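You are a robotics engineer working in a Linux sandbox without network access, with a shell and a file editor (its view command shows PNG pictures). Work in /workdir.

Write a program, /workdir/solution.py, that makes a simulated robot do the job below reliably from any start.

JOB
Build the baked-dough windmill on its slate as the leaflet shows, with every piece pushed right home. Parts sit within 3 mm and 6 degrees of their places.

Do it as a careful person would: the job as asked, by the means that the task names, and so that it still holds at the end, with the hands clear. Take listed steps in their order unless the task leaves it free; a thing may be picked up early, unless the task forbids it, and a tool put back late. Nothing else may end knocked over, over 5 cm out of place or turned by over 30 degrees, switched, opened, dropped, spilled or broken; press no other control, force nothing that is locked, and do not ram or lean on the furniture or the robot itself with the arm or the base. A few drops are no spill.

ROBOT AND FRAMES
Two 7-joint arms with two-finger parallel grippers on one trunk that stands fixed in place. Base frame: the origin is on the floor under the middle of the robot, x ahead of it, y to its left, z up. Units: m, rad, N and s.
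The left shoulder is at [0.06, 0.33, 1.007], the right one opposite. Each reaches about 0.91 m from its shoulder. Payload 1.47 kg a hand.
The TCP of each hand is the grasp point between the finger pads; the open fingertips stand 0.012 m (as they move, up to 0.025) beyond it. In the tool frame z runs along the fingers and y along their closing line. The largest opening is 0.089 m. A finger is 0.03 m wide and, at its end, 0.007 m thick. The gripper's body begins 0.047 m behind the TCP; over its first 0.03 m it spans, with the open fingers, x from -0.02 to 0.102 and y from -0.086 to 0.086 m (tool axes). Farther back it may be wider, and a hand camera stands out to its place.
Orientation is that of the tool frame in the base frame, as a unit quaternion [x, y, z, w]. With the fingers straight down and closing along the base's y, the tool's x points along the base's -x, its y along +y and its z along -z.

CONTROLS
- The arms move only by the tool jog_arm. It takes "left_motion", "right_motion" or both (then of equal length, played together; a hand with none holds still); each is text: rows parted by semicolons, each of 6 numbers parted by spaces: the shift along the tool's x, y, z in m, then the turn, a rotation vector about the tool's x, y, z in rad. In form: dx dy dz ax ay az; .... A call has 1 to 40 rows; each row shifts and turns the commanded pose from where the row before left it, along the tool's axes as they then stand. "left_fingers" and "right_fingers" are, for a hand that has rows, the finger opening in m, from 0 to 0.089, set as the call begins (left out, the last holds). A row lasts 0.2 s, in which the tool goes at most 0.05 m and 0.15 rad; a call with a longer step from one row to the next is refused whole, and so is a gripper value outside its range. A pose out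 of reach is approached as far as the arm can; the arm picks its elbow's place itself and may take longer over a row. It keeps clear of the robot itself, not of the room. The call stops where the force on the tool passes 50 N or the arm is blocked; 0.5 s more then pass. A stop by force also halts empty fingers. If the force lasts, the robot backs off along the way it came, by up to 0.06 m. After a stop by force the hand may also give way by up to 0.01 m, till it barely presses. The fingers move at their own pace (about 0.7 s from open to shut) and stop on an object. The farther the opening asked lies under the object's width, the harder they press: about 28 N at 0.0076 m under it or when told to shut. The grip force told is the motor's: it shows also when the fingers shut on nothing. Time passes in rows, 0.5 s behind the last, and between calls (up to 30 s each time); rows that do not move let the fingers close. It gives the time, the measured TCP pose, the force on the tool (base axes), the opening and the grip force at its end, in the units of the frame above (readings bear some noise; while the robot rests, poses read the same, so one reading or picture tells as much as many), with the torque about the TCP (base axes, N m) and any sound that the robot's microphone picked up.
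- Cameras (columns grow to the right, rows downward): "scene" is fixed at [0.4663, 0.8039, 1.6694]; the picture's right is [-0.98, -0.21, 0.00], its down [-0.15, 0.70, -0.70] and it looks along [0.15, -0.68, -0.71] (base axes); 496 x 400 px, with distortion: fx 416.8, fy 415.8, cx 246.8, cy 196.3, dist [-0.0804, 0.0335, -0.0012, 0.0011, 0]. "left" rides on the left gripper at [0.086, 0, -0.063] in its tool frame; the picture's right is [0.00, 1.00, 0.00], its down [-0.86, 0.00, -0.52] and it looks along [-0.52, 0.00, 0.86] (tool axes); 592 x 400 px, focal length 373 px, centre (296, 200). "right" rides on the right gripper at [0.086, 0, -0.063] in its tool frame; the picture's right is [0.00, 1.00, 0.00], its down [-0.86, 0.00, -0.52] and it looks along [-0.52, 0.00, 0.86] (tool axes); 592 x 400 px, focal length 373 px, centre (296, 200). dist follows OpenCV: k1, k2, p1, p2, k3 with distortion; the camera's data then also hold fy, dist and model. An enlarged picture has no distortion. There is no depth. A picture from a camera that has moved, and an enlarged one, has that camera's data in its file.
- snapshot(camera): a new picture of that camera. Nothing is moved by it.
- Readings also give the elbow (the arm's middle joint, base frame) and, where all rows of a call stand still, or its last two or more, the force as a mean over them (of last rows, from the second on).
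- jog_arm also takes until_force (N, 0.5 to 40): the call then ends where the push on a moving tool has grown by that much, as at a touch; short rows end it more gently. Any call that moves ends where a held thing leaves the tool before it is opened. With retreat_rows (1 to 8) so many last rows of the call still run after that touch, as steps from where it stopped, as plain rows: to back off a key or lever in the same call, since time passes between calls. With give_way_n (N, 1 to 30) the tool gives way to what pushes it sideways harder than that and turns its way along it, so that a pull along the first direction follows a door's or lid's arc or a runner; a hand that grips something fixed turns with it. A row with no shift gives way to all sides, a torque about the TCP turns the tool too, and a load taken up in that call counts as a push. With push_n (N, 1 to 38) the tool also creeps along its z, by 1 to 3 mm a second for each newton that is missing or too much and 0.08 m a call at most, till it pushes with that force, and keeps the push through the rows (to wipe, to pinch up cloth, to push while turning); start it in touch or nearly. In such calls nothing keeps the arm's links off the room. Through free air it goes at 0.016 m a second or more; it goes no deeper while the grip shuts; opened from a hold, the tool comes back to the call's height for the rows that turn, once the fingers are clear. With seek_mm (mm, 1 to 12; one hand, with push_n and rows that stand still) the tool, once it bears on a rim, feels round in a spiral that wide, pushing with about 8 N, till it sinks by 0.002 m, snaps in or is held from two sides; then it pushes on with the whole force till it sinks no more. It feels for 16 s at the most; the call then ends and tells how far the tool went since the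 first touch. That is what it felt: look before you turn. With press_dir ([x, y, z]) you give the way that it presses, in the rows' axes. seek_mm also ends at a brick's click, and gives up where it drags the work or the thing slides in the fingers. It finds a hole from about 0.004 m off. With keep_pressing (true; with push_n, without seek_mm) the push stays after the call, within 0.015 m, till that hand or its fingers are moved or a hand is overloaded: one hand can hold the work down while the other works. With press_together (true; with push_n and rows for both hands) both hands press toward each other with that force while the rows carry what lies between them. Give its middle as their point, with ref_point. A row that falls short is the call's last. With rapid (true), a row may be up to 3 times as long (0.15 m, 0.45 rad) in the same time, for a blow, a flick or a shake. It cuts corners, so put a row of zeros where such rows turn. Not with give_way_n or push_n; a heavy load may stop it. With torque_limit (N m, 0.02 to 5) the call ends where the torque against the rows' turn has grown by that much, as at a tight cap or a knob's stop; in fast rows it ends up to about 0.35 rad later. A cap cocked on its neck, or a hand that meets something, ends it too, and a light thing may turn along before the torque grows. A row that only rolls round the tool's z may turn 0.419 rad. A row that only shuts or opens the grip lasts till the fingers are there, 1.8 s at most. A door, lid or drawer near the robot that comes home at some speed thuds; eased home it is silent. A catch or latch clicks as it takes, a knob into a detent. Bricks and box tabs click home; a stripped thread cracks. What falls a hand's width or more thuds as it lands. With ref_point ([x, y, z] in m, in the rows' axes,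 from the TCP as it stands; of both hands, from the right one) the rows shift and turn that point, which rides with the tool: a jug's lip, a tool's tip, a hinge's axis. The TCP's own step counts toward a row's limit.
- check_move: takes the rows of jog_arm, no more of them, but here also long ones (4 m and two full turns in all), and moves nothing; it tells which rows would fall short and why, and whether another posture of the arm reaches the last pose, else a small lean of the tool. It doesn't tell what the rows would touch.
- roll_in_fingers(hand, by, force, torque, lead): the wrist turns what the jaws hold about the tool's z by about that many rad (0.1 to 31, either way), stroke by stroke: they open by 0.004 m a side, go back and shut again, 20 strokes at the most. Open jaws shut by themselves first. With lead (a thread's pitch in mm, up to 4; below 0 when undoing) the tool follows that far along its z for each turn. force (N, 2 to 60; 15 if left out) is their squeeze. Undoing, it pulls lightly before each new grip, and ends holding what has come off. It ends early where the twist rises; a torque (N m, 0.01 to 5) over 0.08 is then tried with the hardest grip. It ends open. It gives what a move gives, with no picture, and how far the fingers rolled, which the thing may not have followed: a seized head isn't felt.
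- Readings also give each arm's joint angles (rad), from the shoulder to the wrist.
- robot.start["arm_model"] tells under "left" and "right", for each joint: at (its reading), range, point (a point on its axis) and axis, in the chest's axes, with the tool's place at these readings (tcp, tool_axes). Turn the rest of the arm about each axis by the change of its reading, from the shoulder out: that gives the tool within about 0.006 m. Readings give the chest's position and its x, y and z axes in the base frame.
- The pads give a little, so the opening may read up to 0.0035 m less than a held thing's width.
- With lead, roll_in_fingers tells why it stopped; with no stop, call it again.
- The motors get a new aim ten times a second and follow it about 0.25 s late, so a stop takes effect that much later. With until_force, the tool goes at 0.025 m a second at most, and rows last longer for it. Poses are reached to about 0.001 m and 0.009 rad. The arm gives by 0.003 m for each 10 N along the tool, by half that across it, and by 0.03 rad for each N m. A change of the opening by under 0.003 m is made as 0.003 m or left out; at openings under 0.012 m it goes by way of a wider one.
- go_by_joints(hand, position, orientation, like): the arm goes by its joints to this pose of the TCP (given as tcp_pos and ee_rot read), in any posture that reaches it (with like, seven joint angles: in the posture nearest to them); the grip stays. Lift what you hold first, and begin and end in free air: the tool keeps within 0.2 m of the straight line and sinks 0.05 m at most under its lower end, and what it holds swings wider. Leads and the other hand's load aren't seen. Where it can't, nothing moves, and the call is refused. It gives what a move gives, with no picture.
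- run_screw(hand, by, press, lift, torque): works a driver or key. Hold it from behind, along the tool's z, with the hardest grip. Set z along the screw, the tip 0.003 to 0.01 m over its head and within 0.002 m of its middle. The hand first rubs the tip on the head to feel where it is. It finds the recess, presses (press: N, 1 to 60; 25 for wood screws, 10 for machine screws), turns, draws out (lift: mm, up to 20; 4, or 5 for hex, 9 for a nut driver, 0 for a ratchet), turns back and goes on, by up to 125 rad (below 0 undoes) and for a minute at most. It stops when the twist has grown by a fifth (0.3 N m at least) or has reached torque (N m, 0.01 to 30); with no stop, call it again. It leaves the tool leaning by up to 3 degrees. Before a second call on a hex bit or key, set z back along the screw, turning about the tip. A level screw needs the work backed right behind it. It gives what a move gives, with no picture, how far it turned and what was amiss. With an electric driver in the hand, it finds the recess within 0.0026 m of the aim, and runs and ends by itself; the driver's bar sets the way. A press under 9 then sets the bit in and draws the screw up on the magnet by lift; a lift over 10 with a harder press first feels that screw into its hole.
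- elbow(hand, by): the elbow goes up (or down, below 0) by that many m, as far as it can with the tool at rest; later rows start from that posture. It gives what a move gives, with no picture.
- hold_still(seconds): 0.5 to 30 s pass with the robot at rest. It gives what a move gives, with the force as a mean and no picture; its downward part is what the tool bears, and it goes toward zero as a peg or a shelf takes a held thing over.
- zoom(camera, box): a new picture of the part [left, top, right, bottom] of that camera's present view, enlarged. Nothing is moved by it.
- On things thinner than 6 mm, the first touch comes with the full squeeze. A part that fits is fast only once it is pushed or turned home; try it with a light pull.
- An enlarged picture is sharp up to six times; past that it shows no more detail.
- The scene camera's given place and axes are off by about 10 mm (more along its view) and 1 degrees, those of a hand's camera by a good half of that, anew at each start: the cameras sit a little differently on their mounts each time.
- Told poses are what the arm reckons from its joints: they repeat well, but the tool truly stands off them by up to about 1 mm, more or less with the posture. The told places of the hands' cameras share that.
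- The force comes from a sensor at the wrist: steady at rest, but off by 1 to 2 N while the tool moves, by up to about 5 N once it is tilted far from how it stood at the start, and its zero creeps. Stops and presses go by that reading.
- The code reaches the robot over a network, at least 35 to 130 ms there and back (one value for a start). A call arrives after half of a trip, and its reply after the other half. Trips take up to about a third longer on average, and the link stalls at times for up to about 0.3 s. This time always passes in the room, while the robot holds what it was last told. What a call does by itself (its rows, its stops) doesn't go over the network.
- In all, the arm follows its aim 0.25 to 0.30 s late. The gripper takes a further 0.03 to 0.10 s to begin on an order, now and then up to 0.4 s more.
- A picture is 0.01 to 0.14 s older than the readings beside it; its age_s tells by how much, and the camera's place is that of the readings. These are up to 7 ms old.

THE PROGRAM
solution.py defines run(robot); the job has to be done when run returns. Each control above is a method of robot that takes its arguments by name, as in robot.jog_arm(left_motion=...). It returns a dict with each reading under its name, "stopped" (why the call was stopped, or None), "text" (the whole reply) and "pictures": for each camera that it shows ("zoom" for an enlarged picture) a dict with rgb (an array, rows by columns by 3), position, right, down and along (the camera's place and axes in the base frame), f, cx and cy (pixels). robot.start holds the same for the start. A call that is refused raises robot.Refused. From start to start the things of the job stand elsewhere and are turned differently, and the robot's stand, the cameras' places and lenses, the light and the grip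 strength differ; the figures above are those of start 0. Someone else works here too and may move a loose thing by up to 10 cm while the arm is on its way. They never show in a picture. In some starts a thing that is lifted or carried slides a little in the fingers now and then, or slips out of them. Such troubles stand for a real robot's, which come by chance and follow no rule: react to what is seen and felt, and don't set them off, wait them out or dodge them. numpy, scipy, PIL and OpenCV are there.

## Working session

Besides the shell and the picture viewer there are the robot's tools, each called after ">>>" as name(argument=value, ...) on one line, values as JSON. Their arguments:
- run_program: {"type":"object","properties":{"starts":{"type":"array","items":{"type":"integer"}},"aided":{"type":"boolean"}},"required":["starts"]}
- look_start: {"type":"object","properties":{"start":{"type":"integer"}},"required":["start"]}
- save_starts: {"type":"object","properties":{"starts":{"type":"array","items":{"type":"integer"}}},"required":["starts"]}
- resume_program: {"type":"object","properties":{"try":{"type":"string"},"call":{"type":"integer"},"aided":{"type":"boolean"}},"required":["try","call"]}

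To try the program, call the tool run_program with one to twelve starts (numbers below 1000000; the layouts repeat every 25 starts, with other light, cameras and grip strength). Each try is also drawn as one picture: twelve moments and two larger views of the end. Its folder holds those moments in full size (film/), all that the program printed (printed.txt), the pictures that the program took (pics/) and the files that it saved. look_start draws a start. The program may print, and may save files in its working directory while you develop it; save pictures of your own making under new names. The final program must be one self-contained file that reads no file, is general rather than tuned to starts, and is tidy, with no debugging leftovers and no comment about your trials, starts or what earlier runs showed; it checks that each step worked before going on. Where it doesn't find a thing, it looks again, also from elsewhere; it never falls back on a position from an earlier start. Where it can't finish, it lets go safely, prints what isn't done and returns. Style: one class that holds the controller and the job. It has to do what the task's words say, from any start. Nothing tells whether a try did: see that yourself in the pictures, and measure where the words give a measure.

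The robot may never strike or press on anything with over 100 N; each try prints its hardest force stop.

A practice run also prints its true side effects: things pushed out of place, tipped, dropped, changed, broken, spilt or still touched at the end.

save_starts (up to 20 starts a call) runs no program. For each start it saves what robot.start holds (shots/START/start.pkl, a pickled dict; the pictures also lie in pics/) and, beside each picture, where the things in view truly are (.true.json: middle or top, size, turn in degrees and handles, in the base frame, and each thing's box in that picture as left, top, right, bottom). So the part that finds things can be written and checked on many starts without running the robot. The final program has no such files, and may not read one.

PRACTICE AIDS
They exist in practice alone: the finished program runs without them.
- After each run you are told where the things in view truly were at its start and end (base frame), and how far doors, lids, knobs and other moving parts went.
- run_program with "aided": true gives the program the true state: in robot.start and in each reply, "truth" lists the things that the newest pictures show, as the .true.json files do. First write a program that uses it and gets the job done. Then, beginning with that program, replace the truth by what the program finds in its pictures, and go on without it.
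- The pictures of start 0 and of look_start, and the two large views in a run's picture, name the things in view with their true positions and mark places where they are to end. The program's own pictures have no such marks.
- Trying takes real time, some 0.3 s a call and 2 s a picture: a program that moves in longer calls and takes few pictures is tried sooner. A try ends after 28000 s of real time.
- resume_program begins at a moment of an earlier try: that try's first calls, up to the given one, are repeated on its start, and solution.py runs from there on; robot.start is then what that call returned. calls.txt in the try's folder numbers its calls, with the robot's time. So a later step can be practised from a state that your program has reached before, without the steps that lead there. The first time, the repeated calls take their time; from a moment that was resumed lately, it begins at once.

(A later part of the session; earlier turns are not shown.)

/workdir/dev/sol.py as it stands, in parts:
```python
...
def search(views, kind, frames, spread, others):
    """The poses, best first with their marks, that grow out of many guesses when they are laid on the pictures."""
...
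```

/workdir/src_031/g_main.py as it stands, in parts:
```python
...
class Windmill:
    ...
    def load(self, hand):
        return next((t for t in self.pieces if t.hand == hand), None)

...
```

```bash
cd /workdir && cat dev/hooks.py
```

```text
# ======== DEV HOOKS
import pickle, time, traceback, base64, zlib
np.set_printoptions(precision=1, suppress=True, linewidth=200)
TN={'little flour sack':'flour sack','large tower storey':'large storey','medium tower storey':'medium storey','small tower storey':'small storey','dark windmill roof':'roof','windmill base':'base','square axle':'axle','hub ring':'hub cap','dark sail cross-arm':'dark sail','light sail cross-arm':'light sail','slotted drying block':'rack'}
CFG=globals().get('CFG',{}); UPRIGHT=CFG.get('upright',UPRIGHT)
class Spy:
    def __init__(s,robot,n=0):
        s.r=robot; s.n=n; s.start=robot.start; s.Refused=robot.Refused; s.truth=robot.start.get('truth',[]); s.t=robot.start['time_s']
    def __getattr__(s,name):
        f=getattr(s.r,name)
        def call(**kw):
            s.n+=1
            try: out=f(**kw)
            except s.Refused as e: LOG('REFUSED',name,e); raise
            s.t=out.get('time_s',s.t)
            if out.get('pictures') and 'truth' in out: s.truth=out['truth']
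            h='left' if 'left_motion' in kw else 'right'
            if out.get('stopped') or 'until_force' in kw: LOG('STOP' if out.get('stopped') else 'free',(out['stopped'] or '')[:CFG.get('cut',0)] if 'as much as was asked' in (out['stopped'] or '') else out['stopped'] or '',np.array(out[h+'_tcp_pos'])*1000,'F',out[h+'_force'],'M',out[h+'_moment'])
            extra=[l for l in out.get('text','').split('\n') if l and not l.startswith(('left_','right_','chest','time_s','left joints','right joints','stopped'))] if name in('jog_arm','go_by_joints') else []
            if extra: LOG('TEXT',extra)
            return out
        return call
SPY=None; T0=time.time(); DEPTH=[0]
def LOG(*a):
    with open('log.txt','a') as f: print(f'{SPY.n:4d} {SPY.t:5.0f}s '+' '*DEPTH[0],*a,file=f)
def state_of(w):
    al=[w.base,w.rack,w.board]+w.pieces
    return dict(things=[{k:v for k,v in vars(t).items() if k not in('kind','form','seat')} for t in al],board=None if w.board.form is None else w.board.form.corners,lenses={h:dict(vars(l)) for h,l in w.lenses.items()},
                now={k:v for k,v in w.now.items() if k not in('pictures','truth','arm_model')},built=[next(i for i,t in enumerate(al) if t is b) for b in w.built],n=SPY.n if SPY else 0,arms=w.arms,truth=SPY.truth if SPY else [])
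def restore(w,s):
    al=[w.base,w.rack,w.board]+w.pieces
    for t,d in zip(al,s['things']): vars(t).update(d)
    if s['board'] is not None: w.board.form=shape([solid(s['board']/MM,'board')],spacing=6)
    for h,l in s['lenses'].items(): vars(w.lenses[h]).update(l)
    w.built=[al[i] for i in s['built']]; w.arms=s['arms']
    for h,a in w.arms.items():
        if not hasattr(a,'rightmost'): a.rightmost=apply(w.board.frame,w.board.form.corners)[:,1].min()-0.27 if w.board.form is not None else -0.62
    for t,(name,carrier,place,depth) in zip(w.built[1:],leaflet()): t.seat=SimpleNamespace(parent=next(b for b in w.built if b.name==carrier),place=place,depth=depth*MM)
def dump(w,tag,**kw):
    pickle.dump(dict(state_of(w),**kw),open(f's{SPY.n:04d}_{tag}.pkl','wb'))
def vinfo(views): return [v.info for v in views]
def idx(w,t): return next(i for i,x in enumerate([w.base,w.rack,w.board]+w.pieces) if x is t)
def vs_truth(w,t):
    if t.frame is None: return ''
    c=[(length(w.middle(t)-x['centre']),x) for x in SPY.truth if TN.get(x['name'],x['name'])==t.name]
    if not c: return ''
    x=min(c,key=lambda a:a[0])[1]
    bt=[y for y in SPY.truth if y['name']=='windmill base']; d=w.middle(w.base)-bt[0]['centre'] if bt and t is not w.base else 0
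    return f"err {(w.middle(t)-x['centre']-d)*1000} y{np.degrees(np.arctan2(t.frame[1,0],t.frame[0,0])):.1f}/{x['yaw']:.0f} t{np.degrees(np.arccos(np.clip(t.frame[2,2],-1,1))):.1f}/{x['tilt']}"
def wrap(name,before=None,after=None):
    f=getattr(Windmill,name)
    def g(w,*a,**k):
        t=time.process_time(); b=before(w,*a,**k) if before else None; DEPTH[0]+=1
        try: r=f(w,*a,**k)
        except RuntimeError as e: DEPTH[0]-=1; LOG('!!',name,e); raise
        DEPTH[0]-=1
        if after: after(w,r,b,f'[{time.process_time()-t:.1f}s]',*a,**k)
        return r
    setattr(Windmill,name,g)
def a_look(w,v,b,t,hand,*a,**k): v.info=dict(n=SPY.n,hand=hand,place=w.tool(hand)[:3,3]-w.lenses[hand].shift,opening=v.opening,other=w.tool(OTHER[hand]),oo=w.opening(OTHER[hand]))
wrap('look',None,a_look)
wrap('find_base',None,lambda w,r,b,t:LOG('base',w.base.frame[:3,3],vs_truth(w,w.base),t))
wrap('calibrate',lambda w,h:dump(w,'cal'),lambda w,r,b,t,h:LOG('calibrated',h,w.lenses[h].mount[:3,3]*1000,turn_of(w.lenses[h].mount)*1000,w.lenses[h].shift*1000,vs_truth(w,w.base),t))
def b_hunt(w,th,views,st,sp):
    if th.name=='gallery deck' and th.frame is None: dump(w,'survey',views=vinfo(views),truth0=SPY.start.get('truth'))
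    elif th.frame is not None: dump(w,'hunt',views=vinfo(views),i=idx(w,th),stances=st,spots=sp)
wrap('hunt',b_hunt,lambda w,r,b,t,th,*a:LOG('hunt',th.name,round(th.mark,2),w.middle(th)*1000,vs_truth(w,th),t))
wrap('tell_apart',lambda w,a,b:a.frame,lambda w,r,b,t,a,o:LOG('tell_apart swapped',a.frame is not b,vs_truth(w,a)))
wrap('seek',lambda w,th:LOG('seek',th.name))
def b_spot(w,th,views): dump(w,'spot',views=vinfo(views),i=idx(w,th)); return th.frame
wrap('spot',b_spot,lambda w,r,b,t,th,v:LOG('spot',th.name,round(refine(v,th.form,th.frame,NEARLY,(),w.screens(th))[1],2),'moved',np.array(offset(th.kind,th.frame,b))*[1000,57.3],vs_truth(w,th),t))
LAST=[0]
def b_reg(w,views,about,things,leeways,*a):
    if LAST[0]!=SPY.n: LAST[0]=SPY.n; dump(w,'reg',views=vinfo(views),i=[idx(w,t) for t in things],args=(about,leeways,*a))
def a_reg(w,r,b,t,views,about,things,*a):
    moved,frames,marks=r.moved,r.frames,r.marks; o=f'reg{len(views)}/{a[1] if len(a)==2 else "t"} mill {marks[0]:.2f} {(apply(moved,about)-about)*1000}{np.degrees(turn_of(moved))}'
    for th,f,m in zip(things,frames,marks[1:]):
        g=f if th.hand else inv(moved)@f; R=w.tool(th.hand)[:3,:3] if th.hand else np.eye(3)
        o+=f' | {th.name} {m:.2f} {(apply(g,th.form.middle)-w.middle(th))@R*1000}{np.degrees(turn_of(g@inv(th.frame)))@R} '+vs_truth(w,SimpleNamespace(**dict(vars(th),frame=inv(moved)@f)))
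    LOG(o)
wrap('register',b_reg,a_reg)
def b_route(w,th,seat,*a,**k): dump(w,'route',i=idx(w,th))
wrap('route',b_route,lambda w,p,b,t,th,*a,**k:LOG('route NONE',t) if not p else LOG('route',th.name,p.hand,'final' if p.target.seat is a[0] else 'SLOT' if p.target.seat else 'REST',round(p.cost,2),'w',round(p.width*1000),'z src',(p.start@p.tool)[:3,2].round(2).tolist(),'dst',(p.goal@p.tool)[:3,2].round(2).tolist(),t))
wrap('pick',None,lambda w,r,b,t,th,p:LOG('picked',r,'o',w.opening(p.hand),'F',w.now[p.hand+'_finger_force'],t))
def b_let(w,h):
    th=w.load(h); LOG('let go',th and th.name,w.now[h+'_force'],w.now['stopped'] and 'by force',th and w.middle(th)*1000)
wrap('let_go',b_let)
wrap('watch',None,lambda w,r,b,t,h,*a:LOG('watch',r,(w.tool(OTHER[h])@CAMERA)[:3,2],t))
wrap('verify',None,lambda w,r,b,t,th,*a:LOG('VERIFIED',th.name,vs_truth(w,th),'local',apply(inv(w.base.frame),w.middle(th))*1000))
def b_mount(w,name,*a):
    dump(w,'mount'); LOG('==== MOUNT',name,f'real {time.time()-T0:.0f}')
    if len(w.built)-1>=CFG.get('stop',99) or len(w.built)-1 in CFG.get('stops',()): raise SystemExit
wrap('mount',b_mount)
for nm in ('travel','insert','set_down'): wrap(nm)
wrap('check_base',lambda w:LOG('check_base'),lambda w,r,b,t:LOG('base',round(w.base.mark,2),w.base.frame[:3,3]*1000,round(w.askew(),1),vs_truth(w,w.base),t))
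wrap('swivel',lambda w,c:(dump(w,'swivel'),LOG('SWIVEL',c*1000)))
wrap('route_aside',None,lambda w,p,b,t,th:p and LOG('aside',th.name,p.hand,round(p.cost,2),apply(p.goal,th.form.middle)*1000,t))
for nm in ('put_away','abandon','draw_out'): wrap(nm,lambda w,t,nm=nm:LOG(nm,t.name))
def a_sight(w,r,b,t,eyes,th,*a,**k):
    if not r: return LOG('short NONE')
    e=w.short_of(th,r); LOG('short',e[:3]*1000,np.degrees(e[3:]),np.array(r.marks)*10,'home',(r.home@th.grasp)[:3,3]*1000,t)
wrap('felt',None,lambda w,r,b,t,h:LOG('felt',r.tolist(),w.tool(h)[:3,3]*1000))
def true_off(w):
    b=[y for y in SPY.truth if y['name']=='windmill base']; o=''
    for t in w.built[11:]:
        c=[x for x in SPY.truth if TN.get(x['name'],x['name'])==t.name]
        mine=(w.middle(t)-apply(w.due(t),t.form.middle))*1000
        o+=f" {t.name[:3]} {mine[0]:.1f},{mine[1]:.1f}"
        if b and c: d=(np.array(c[0]['centre'])-b[0]['centre']-apply(w.due(t),t.form.middle)+w.middle(w.base))*1000; o+=f"/{d[0]:.0f},{d[1]:.0f}"
    return o
wrap('gauge',None,lambda w,r,b,t:LOG('GAUGE',r[:2]*1000,true_off(w),t))
wrap('plumb',None,lambda w,r,b,t,*a:LOG('PLUMB',r,t))
wrap('close_on',None,lambda w,r,b,t,th,p:p.rise[2]==MM and LOG('PLUMB hold',p.hand,round(p.width*1000),round(p.cost,1),(p.start@p.tool)[:3,2].round(2).tolist(),'o',w.opening(p.hand),'F',w.now[p.hand+'_finger_force'],w.now[p.hand+'_force']))
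wrap('slide_in',None,lambda w,r,b,t,*a:LOG('slide_in',r))
wrap('sight',None,a_sight)
_mount=Windmill.mount
def soft_mount(w,name,*a):
    try: _mount(w,name,*a)
    except RuntimeError as e:
        if name not in CFG.get('optional',()): raise
        print('SKIPPED',name); w.finish()
Windmill.mount=soft_mount
def run(robot):
    global SPY
    sts=[pickle.loads(zlib.decompress(base64.b64decode(x))) for x in CFG.get('states',[])]
    st=min(sts,key=lambda x:abs(x['now']['time_s']-robot.start['time_s'])) if sts and robot.start['time_s']>1 else None
    SPY=Spy(robot,st['n'] if st else 0)
    if st: SPY.start=dict(robot.start,**st['now'],arm_model=None,pictures={h:dict(f=l['focal']) for h,l in st['lenses'].items()}); globals()['arm_model']=lambda s,h: st['arms'][h]
    w=Windmill(SPY)
    if st:
        restore(w,st); w.survey=lambda:None; full=leaflet(); mount=w.mount; skip=[1+max([i for i,l in enumerate(full) if any(b.name==l[0] for b in w.built) and (i==0 or full[i-1][0]!=l[0] or sum(b.name==l[0] for b in w.built)>1)],default=-1)]
        def m(*a):
            if skip[0]: skip[0]-=1
            else: mount(*a)
        w.mount=m
    try: w.build()
    except SystemExit: pass
    except Exception: LOG(traceback.format_exc()); print(traceback.format_exc()[-600:])
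    LOG('END',len(w.built)-1,f'real {time.time()-T0:.0f}'); dump(w,'end')
```

```bash
cd /workdir && sed -n 361,440p runs/031_start246/log.txt | grep -v "reg2/" | cut -c1-220
```

```text
 536  1254s  ==== MOUNT dark sail real 3056
 536  1254s   route dark sail left final 2.27 w 32 z src [0.0, -0.0, -1.0] dst [1.0, -0.0, -0.0] [0.9s]
 540  1276s     spot dark sail 0.78 moved [0.4 0.1]  [0.0s]
 542  1281s     free  [621.2 208.3 779.3] F [0.1, -0.1, -0.6] M [0.01, 0.02, -0.02]
 545  1286s   picked None o 0.031 F 6.7 [0.3s]
 548  1302s    watch ['left', 'right'] [-0.5  0.1 -0.8] [0.6s]
 550  1302s    short [-0.5  1.2 60.1] [-3.  -0.5  0.5] [7.  4.8 8.2] home [543.9 -80.6 943.7] [2.8s]
 553  1306s    short [ 0.2 -0.1 48.5] [-0.3  0.  -0.1] [6.8 4.9 8.2] home [543.9 -80.7 943.8] [0.3s]
 555  1309s     felt [-1.9, 2.0, -0.9] [469.4 -81.5 942.9]
 556  1311s     free  [478.4 -82.6 941.8] F [-1.7, 2.2, -0.8] M [-0.02, -0.06, -0.34]
 557  1313s     felt [-1.8, 2.0, -0.7] [478.3 -82.7 942.5]
 559  1313s     short [ 0.1 -0.1 38.6] [ 0.2  0.  -0.1] [6.6 5.  8.1] home [544.3 -81.1 944. ] [0.3s]
 560  1314s     free  [482.1 -81.7 941.7] F [-2.0, 2.0, -0.8] M [-0.01, -0.07, -0.32]
 561  1316s     felt [-2.0, 2.1, -0.9] [482.1 -81.7 942.2]
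 563  1316s     short [-0.4 -0.1 34.7] [-0.3 -0.  -0. ] [6.6 5.  8.2] home [544.3 -80.8 943.5] [0.3s]
 564  1318s     free  [487.2 -81.5 942.3] F [-2.6, 1.9, -0.8] M [-0.01, -0.06, -0.33]
 565  1320s     felt [-2.4, 2.0, -1.0] [487.3 -81.5 943. ]
 567  1320s     short [-0.7  0.1 32.3] [ 0.7  0.1 -0.2] [6.1 5.1 7.8] home [546.9 -81.1 944. ] [1.2s]
 567  1320s    slide_in False
 570  1323s    short [-0.8 -0.5 53.6] [ 0.6 -0.2 -0.4] [6.4 4.7 4.1] home [545.4 -80.8 943.6] [2.9s]
 573  1328s    short [-0.5 -0.2 48.1] [-0.2 -0.2  0.8] [6.3 4.8 4.1] home [545.4 -81.4 944.2] [0.3s]
 575  1331s     felt [-1.9, 2.2, -1.0] [470.1 -83.2 943.7]
 576  1333s     free  [481.1 -82.3 943.8] F [-1.9, 2.0, -1.1] M [-0.01, -0.06, -0.34]
 577  1334s     felt [-1.8, 2.1, -1.1] [481.  -82.3 944.4]
 579  1334s     short [-0.5 -0.2 37. ] [ 0.1 -0.1  0.2] [6. 5. 6.] home [545.5 -81.6 944.8] [0.3s]
 580  1336s     free  [483.3 -82.4 943.5] F [-1.9, 2.2, -1.0] M [-0.01, -0.07, -0.36]
 581  1338s     felt [-1.8, 2.2, -1.0] [483.3 -82.5 944.2]
 583  1338s     short [-0.3 -0.1 32.2] [-0.2 -0.1  0.8] [6.  5.  7.6] home [542.9 -81.4 944.4] [0.3s]
 584  1340s     free  [485.9 -83.1 944.4] F [-1.9, 2.2, -1.1] M [-0.01, -0.03, -0.36]
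 585  1341s     felt [-1.9, 2.1, -1.1] [485.8 -83.1 945. ]
 587  1341s     short [-0.3  0.3 32.1] [-0.1  0.1  0.6] [5.9 5.  8.1] home [545.4 -81.9 944.8] [0.3s]
 588  1343s     free  [491.5 -82.  942.7] F [-2.9, 2.1, -1.0] M [-0.01, -0.03, -0.37]
 589  1345s     felt [-2.9, 2.3, -1.1] [491.5 -82.  943.3]
 591  1345s     short [-0.9 -0.1 30.3] [ 0.9 -0.   0.5] [5.7 5.  7.6] home [549.4 -81.5 944. ] [1.2s]
 591  1345s    slide_in False
 594  1349s    short [-0.6  0.5 51.8] [0.1 0.5 0.6] [6.2 4.8 4.1] home [545.3 -81.6 945.4] [2.8s]
 597  1353s    short [-0.3  0.2 47.6] [-0.1 -0.  -0.4] [6.2 4.8 4. ] home [545.6 -81.6 944.7] [0.3s]
 600  1355s    short [-0.2  0.3 48.7] [ 0.2  0.3 -0.9] [6.2 4.8 4. ] home [545.6 -82.6 945.1] [0.2s]
 603  1356s    short [ 0.1  0.3 49.1] [ 0.3  0.5 -0.4] [6.2 4.8 4. ] home [547.5 -82.4 944.9] [0.2s]
 604  1358s   !! insert the dark sail does not go in
 604  1358s   put_away dark sail
 606  1373s      TEXT ['heard: thud, thud, thud']
 609  1378s     STOP  [635.7 439.7 781.1] F [0.1, 0.3, 1.1] M [-0.05, 0.02, -0.03]
 609  1378s     let go dark sail [0.1, 0.3, 1.1] by force [635.6 438.2 759.8]
```

```bash
cd /workdir && for d in runs/029_* runs/030_* runs/031_*; do echo "== $d"; awk '/==== MOUNT axle/{f=1} f' $d/log.txt | grep -E "MOUNT|slide_in|picked|route " | cut -c13-110 | awk '{ if ($0 ~ /MOUNT/) printf "\n%s %s:", $3,$4; else if ($0 ~ /slide_in/) printf " %s", $2; else if ($0 ~ /route/) {match($0,/(left|right) [A-Za-z]+/); printf " [%s]", substr($0,RSTART,RLENGTH)} }'; echo; done | cut -c1-200 | head -170 | grep -E "==|False"
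```

```text
== runs/029_start200
== runs/029_start201
axle real: [right final] False True
== runs/029_start203
== runs/029_start204
== runs/029_start205
== runs/029_start207
== runs/029_start208
== runs/029_start210
== runs/029_start212
light sail: [right final] False True [left final] True
== runs/029_start217
== runs/030_start227
== runs/030_start231
== runs/030_start234
== runs/030_start236
== runs/030_start237
== runs/030_start238
== runs/030_start239
== runs/030_start240
== runs/030_start241
== runs/030_start243
== runs/031_start226
== runs/031_start232
== runs/031_start236
== runs/031_start242
== runs/031_start244
== runs/031_start245
== runs/031_start246
dark sail: [left final] False False [left final] [left final] [left final] [left final] [left final] [left final] [left final] [left final] [left final]
== runs/031_start247
== runs/031_start248
```

```bash
cd /workdir && cat > dev/z1.py <<'E'
import re,glob,numpy as np
for d in sorted(glob.glob('runs/029_*')+glob.glob('runs/03[01]_*')):
    L=open(d+'/log.txt').read().split('\n')
    cur=None;out=[]
    for l in L:
        m=re.search(r'==== MOUNT (.*) real',l)
        if m: cur=m.group(1)
        if cur not in('dark sail','light sail','hub cap'): continue
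        if 'picked' in l:
            m=re.search(r'o ([\d.]+) F ([\d.]+)',l); rec=dict(n=cur[:4],o=float(m.group(1))*1000,F=float(m.group(2)),f=[],h=[]); out.append(rec)
        if ' felt ' in l and out:
            out[-1]['f'].append(eval(re.search(r'felt (\[.*?\])',l).group(1)))
        if ' short [' in l and out and out[-1]['f']:
            out[-1]['h'].append(float(re.search(r'home \[ *([\d.]+)',l).group(1)))
    s=d[5:]
    for r in out[:5]:
        if r['f']:
            f=np.array(r['f']); s+=f" | {r['n']} {r['o']:.1f}/{r['F']:.1f} df{(f[0,0]-f[:,0]).max():.1f} y{(max(r['h'])-r['h'][0]) if r['h'] else 0:.1f}"
    print(s)
E
python dev/z1.py
```

```text
029_start200 | dark 30.4/8.2 df0.2 y0.0 | ligh 30.4/8.3 df0.0 y0.0 | hub  25.9/5.8 df0.3 y0.8
029_start201 | dark 30.8/6.8 df0.1 y0.0 | ligh 30.8/6.2 df0.3 y0.0 | hub  25.6/3.9 df0.5 y0.0
029_start203 | dark 30.4/8.7 df0.1 y2.2 | ligh 30.4/8.2 df0.3 y0.1 | hub  26.0/6.6 df0.2 y0.0
029_start204 | dark 30.8/6.7 df0.2 y0.4 | ligh 30.4/7.9 df0.0 y0.0 | hub  26.0/5.8 df0.2 y0.3
029_start205 | dark 30.9/5.2 df0.4 y0.3 | ligh 30.9/5.8 df0.2 y0.2 | hub  26.1/4.3 df0.6 y0.1
029_start207 | dark 30.8/7.1 df0.3 y0.0 | ligh 30.4/7.8 df0.2 y0.1 | hub  25.6/4.7 df0.1 y0.0
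029_start208 | dark 30.5/7.5 df0.0 y0.0 | ligh 30.5/5.8 df0.0 y0.0 | hub  25.5/4.3 df0.1 y0.4
029_start210 | dark 30.4/7.4 df0.7 y0.5 | ligh 30.4/7.0 df0.7 y0.5 | hub  26.0/4.9 df0.5 y0.0
029_start212 | dark 31.0/7.0 df0.3 y0.2 | ligh 30.2/7.5 df1.1 y0.3 | ligh 31.0/7.4 df0.0 y0.5
029_start217 | dark 30.4/6.2 df0.3 y0.6 | ligh 30.4/6.2 df0.2 y0.4 | hub  26.1/4.8 df0.3 y0.4
030_start227 | dark 30.8/5.3 df0.3 y0.2 | ligh 30.8/6.1 df0.4 y0.6 | hub  25.9/2.5 df0.1 y0.7
030_start231 | dark 30.7/6.4 df0.8 y0.4 | ligh 30.7/6.9 df0.2 y0.3 | hub  26.0/5.6 df0.1 y0.2
030_start234 | dark 30.4/9.0 df0.3 y0.4 | ligh 30.4/8.9 df0.3 y0.4 | hub  26.0/4.6 df0.3 y0.4
030_start236 | dark 30.7/7.1 df0.0 y0.2 | ligh 30.7/7.2 df0.0 y1.5 | hub  25.7/5.5 df0.4 y0.1
030_start237 | dark 30.4/8.6 df0.6 y1.3 | ligh 30.8/6.8 df0.2 y0.5 | hub  25.6/4.7 df0.7 y0.1
030_start238 | dark 30.7/6.5 df0.2 y0.2 | ligh 30.7/6.5 df0.2 y0.5 | hub  26.1/5.3 df0.7 y0.5
030_start239 | dark 30.5/9.6 df0.2 y0.2 | ligh 30.5/9.8 df0.1 y0.0 | hub  25.9/4.5 df0.5 y0.0
030_start240 | dark 30.7/6.5 df0.0 y0.5 | ligh 30.7/5.3 df0.0 y0.1 | hub  26.0/5.2 df0.1 y0.5
030_start241 | dark 30.9/6.1 df0.4 y0.5 | ligh 30.4/5.3 df0.2 y0.6 | hub  26.0/4.7 df0.4 y0.6
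030_start243 | dark 30.8/6.9 df0.3 y0.7 | ligh 30.5/5.9 df0.0 y0.6 | hub  25.9/3.8 df0.2 y0.0
031_start226 | dark 30.8/6.6 df0.3 y0.0 | ligh 30.8/6.2 df0.5 y1.2 | hub  25.6/4.1 df0.1 y0.7
031_start232 | dark 30.8/7.0 df0.2 y0.3 | ligh 30.4/7.5 df0.0 y0.5 | hub  25.8/5.6 df0.3 y0.0
031_start236 | dark 30.7/6.6 df0.3 y0.1 | ligh 30.7/6.5 df0.2 y2.7 | hub  25.9/5.8 df0.1 y2.0
031_start242 | dark 30.4/8.1 df0.3 y3.4 | ligh 30.4/7.4 df0.1 y0.1 | hub  25.6/5.6 df0.2 y0.3
031_start244 | dark 30.8/6.9 df0.2 y0.3 | ligh 30.4/8.2 df0.1 y0.0 | hub  26.0/5.1 df0.2 y0.7
031_start245 | dark 30.4/7.0 df0.1 y2.1 | ligh 30.4/6.8 df0.5 y0.6 | hub  26.0/4.6 df0.0 y0.3
031_start246 | dark 31.0/6.7 df1.0 y5.1
031_start247 | dark 30.8/6.5 df0.1 y0.1 | ligh 30.8/5.5 df0.1 y0.2 | hub  26.0/5.3 df0.2 y0.3
031_start248 | dark 30.4/8.8 df0.1 y0.6 | ligh 30.4/7.9 df0.2 y0.3 | hub  25.5/5.1 df0.0 y0.2
031_start249 | dark 30.2/6.4 df0.8 y0.2 | ligh 31.0/7.3 df0.2 y0.8 | hub  25.9/6.0 df0.0 y1.0
```

```bash
cd /workdir && export OMP_NUM_THREADS=1 && cat > dev/z2.py <<'E'
import glob,pickle,numpy as np
E=[];H={}
for f in glob.glob('runs/03[01]_*/s*.pkl'):
    s=pickle.load(open(f,'rb'))
    for h in('left','right'):
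        held=[t for t in s['things'] if t['hand']==h]
        F=s['now'][h+'_finger_force'];o=s['now'][h+'_opening']
        if held: H.setdefault(held[0]['name'],[]).append(F)
        elif o<0.085: E.append((F,o,f))
E.sort(reverse=True);print(len(E),E[:8],np.percentile([e[0] for e in E],[50,90,99]))
for k,v in H.items(): print(k,len(v),np.percentile(v,[0,5,50,100]).round(1))
E
python dev/z2.py; grep -n "def tip" -A6 src/*.py; grep -n "def framed" -A5 src/*.py; grep -n "BACK_OFF =\|^PLAY\|def openings" -A3 src/*.py; grep -n "def register" -A42 src/g_main.py; grep -n "wheel" src/*.py | cut -c1-170
```

```text
1635 [(0.3, 0.0495, 'runs/030_start238/s0271_spot.pkl'), (0.3, 0.0491, 'runs/031_start244/s0221_spot.pkl'), (0.2, 0.0648, 'runs/030_start227/s0386_spot.pkl'), (0.2, 0.0647, 'runs/030_start240/s0530_spot.pkl'), (0.2, 0.0642, 'runs/031_start232/s0449_reg.pkl'), (0.2, 0.0491, 'runs/030_start240/s0256_spot.pkl'), (0.2, 0.0491, 'runs/030_start240/s0252_route.pkl'), (0.2, 0.0491, 'runs/030_start240/s0252_reg.pkl')] [0.1 0.1 0.2]
dark sail 235 [ 4.9  5.6  6.8 10.7]
axle 220 [ 7.   7.7  8.9 13.5]
small storey 31 [ 6.8  7.6  8.7 12.7]
flour sack 47 [5.  5.3 6.6 9.6]
picket fence 42 [ 5.6  6.2 19.  25.1]
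roof 31 [4.4 4.9 5.8 7.1]
medium storey 29 [ 7.4  7.5  9.1 12.7]
one-window wall 62 [ 4.8  5.5  8.  22.2]
doorstep 41 [2.  5.5 7.  9.7]
gallery deck 24 [ 5.9  6.1  7.5 10. ]
finial 26 [ 6.3  7.4  8.1 11.5]
two-window wall 29 [ 3.4  4.   8.6 21.9]
large storey 28 [ 6.1  6.7  7.8 10.9]
wheat sheaf 35 [2.9 3.4 5.3 7. ]
door wall 26 [ 5.5  6.   8.6 21.9]
hub cap 139 [3.  3.8 5.  6.6]
light sail 173 [ 4.9  5.2  6.6 10.3]
src/d_sight.py:12:def tip(opening):
src/d_sight.py-13-    """How far the fingertips stand beyond the TCP."""
src/d_sight.py-14-    return np.sqrt(0.055 ** 2 - (0.035465 - (0.0887 - opening) / 2) ** 2) - 0.030039
src/d_sight.py-15-
src/d_sight.py-16-
src/d_sight.py-17-def finger_solids(opening):
src/d_sight.py-18-    inner, end = opening / 2 / MM, tip(opening) / MM
src/a_geom.py:30:def framed(place, x, y, z):
src/a_geom.py-31-    """A pose from its place and its three axes."""
src/a_geom.py-32-    return pose(place, Rotation.from_matrix(np.column_stack([x, y, z])).as_rotvec())
src/a_geom.py-33-
src/a_geom.py-34-
src/a_geom.py-35-def at_mm(x, y, z):
src/f_plan.py:6:PLAY = 9
src/f_plan.py:7:BACK_OFF = at_mm(0, 0, -70)
src/f_plan.py-8-
src/f_plan.py-9-
src/f_plan.py-10-def holds(kind):
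--
src/f_plan.py:53:def openings(width):
src/f_plan.py-54-    """The openings (mm) between which the fingers go on a thing of some width."""
src/f_plan.py-55-    narrow = round(width / MM)
src/f_plan.py-56-    return min(89, narrow + PLAY), narrow
457:    def register(self, views, about, things, leeways, sweep, last=None):
458-        """Fits the mill, and things that each have some leeway, to pictures from one hand and then from the other.
459-
460-        Gives how the mill seems moved to the first hand, the things' poses, marks for the mill and for each thing, the
461-        pictures with the other hand's place put right, and the fitted numbers, from which a later fit may go on.
462-        """
463-        mill = [t for t in self.built if not any(t is thing for thing in things)]
464-        pivots, sizes, spread = [], [], [MISTOLD, 1.3 * MISTOLD]
465-        for thing, leeway in zip(things, leeways):
466-            axes, squash, turns = np.eye(3), 1, leeway[3:]
467-            if thing.hand:
468-                axes, squash = self.tool(thing.hand)[:3, :3].T, min(1, self.opening(thing.hand) / thing.width)
469-                turns = turns * min(1, thing.form.radius / 0.045) ** 1.5
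470-            if thing.kind.wheel:
471-                axis = thing.frame[:3, 2]
472-                across = unit(np.cross(axes[1] if thing.hand else Z, axis))
473-                axes, turns = (across, np.cross(axis, across), axis), [*turns[:2], 2.5 * MM / thing.form.radius]
474-            pivots.append(framed(self.middle(thing), *axes))
475-            sizes.append(np.array([squash ** -0.3, squash, squash ** -0.3, 1]))
476-            spread += [leeway[:3], turns, 0.006 + (1 - squash) * np.array([0.15, 0.3])]
477-        spread = np.concatenate(spread)
478-
479-        def placed(numbers, sized=True):
480-            moved = nudged(np.eye(4), about, numbers[:6])
481-            return [moved] + [(pivot if thing.hand else moved @ pivot) @ pose(row[:3], row[3:6])
482-                              @ (np.diag(size + [row[6], row[7], row[6], 0]) if sized else np.eye(4)) @ inv(pivot) @ thing.frame
483-                              for thing, row, pivot, size in zip(things, numbers[12:].reshape(-1, 8), pivots, sizes)]
484-
485-        def cameras(numbers):
486-            return [camera(view) if view.hand == views[0].hand else nudged(camera(view), about, numbers[6:12]) for view in views]
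487-
488-        def placing(numbers):
489-            backs = inv(np.array(cameras(numbers)))
490-            return [back @ frame for frame in placed(numbers) for back in backs]
491-
492-        numbers = expected = last.numbers if last else np.zeros(len(spread))
493-        for reaches, together in (((28, 6), True), ((sweep, 6, 4), False), ((3, 2, 2), False))[bool(last):]:
494-            moved, *frames = placed(numbers)
495-            posed = [(t, moved @ t.frame) for t in mill] + list(zip(things, placed(numbers, False)[1:]))
496-            rest = self.screens(*self.built, *things)
497-            seen = [[] for _ in range(1 + len(things))]
498-            for view, eye in zip(views, cameras(numbers)):
499-                back = camera(view) @ inv(eye)
src/c_parts.py:69:def piece(form, folds, grips, flips=False, sunk=None, wheel=False, leans=()):
src/c_parts.py:72:    A wheel is small and held by its round rim, so only its square hole shows how it is turned.
src/c_parts.py:80:    return SimpleNamespace(form=form, alike=alike, grips=grips, sunk=sunk, wheel=wheel, stances=every, steady=steady, leans=leans, holds=None)
src/c_parts.py:135:        'hub cap': piece(cap, 4, grip(1, 1, 26, (0, 10), 0, range(0, 90, 15)) + grip(2, 18, 18, (0, 10), LAST_RESORT), flips=True, wheel=True),
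src/g_main.py:470:            if thing.kind.wheel:
src/g_main.py:676:            self.move(hand, opening=thing.width - (2 if thing.kind.wheel else 3 if plan.width < 0.015 else 4) * MM, rest=3)
src/g_main.py:757:        if thing.kind.wheel:
```

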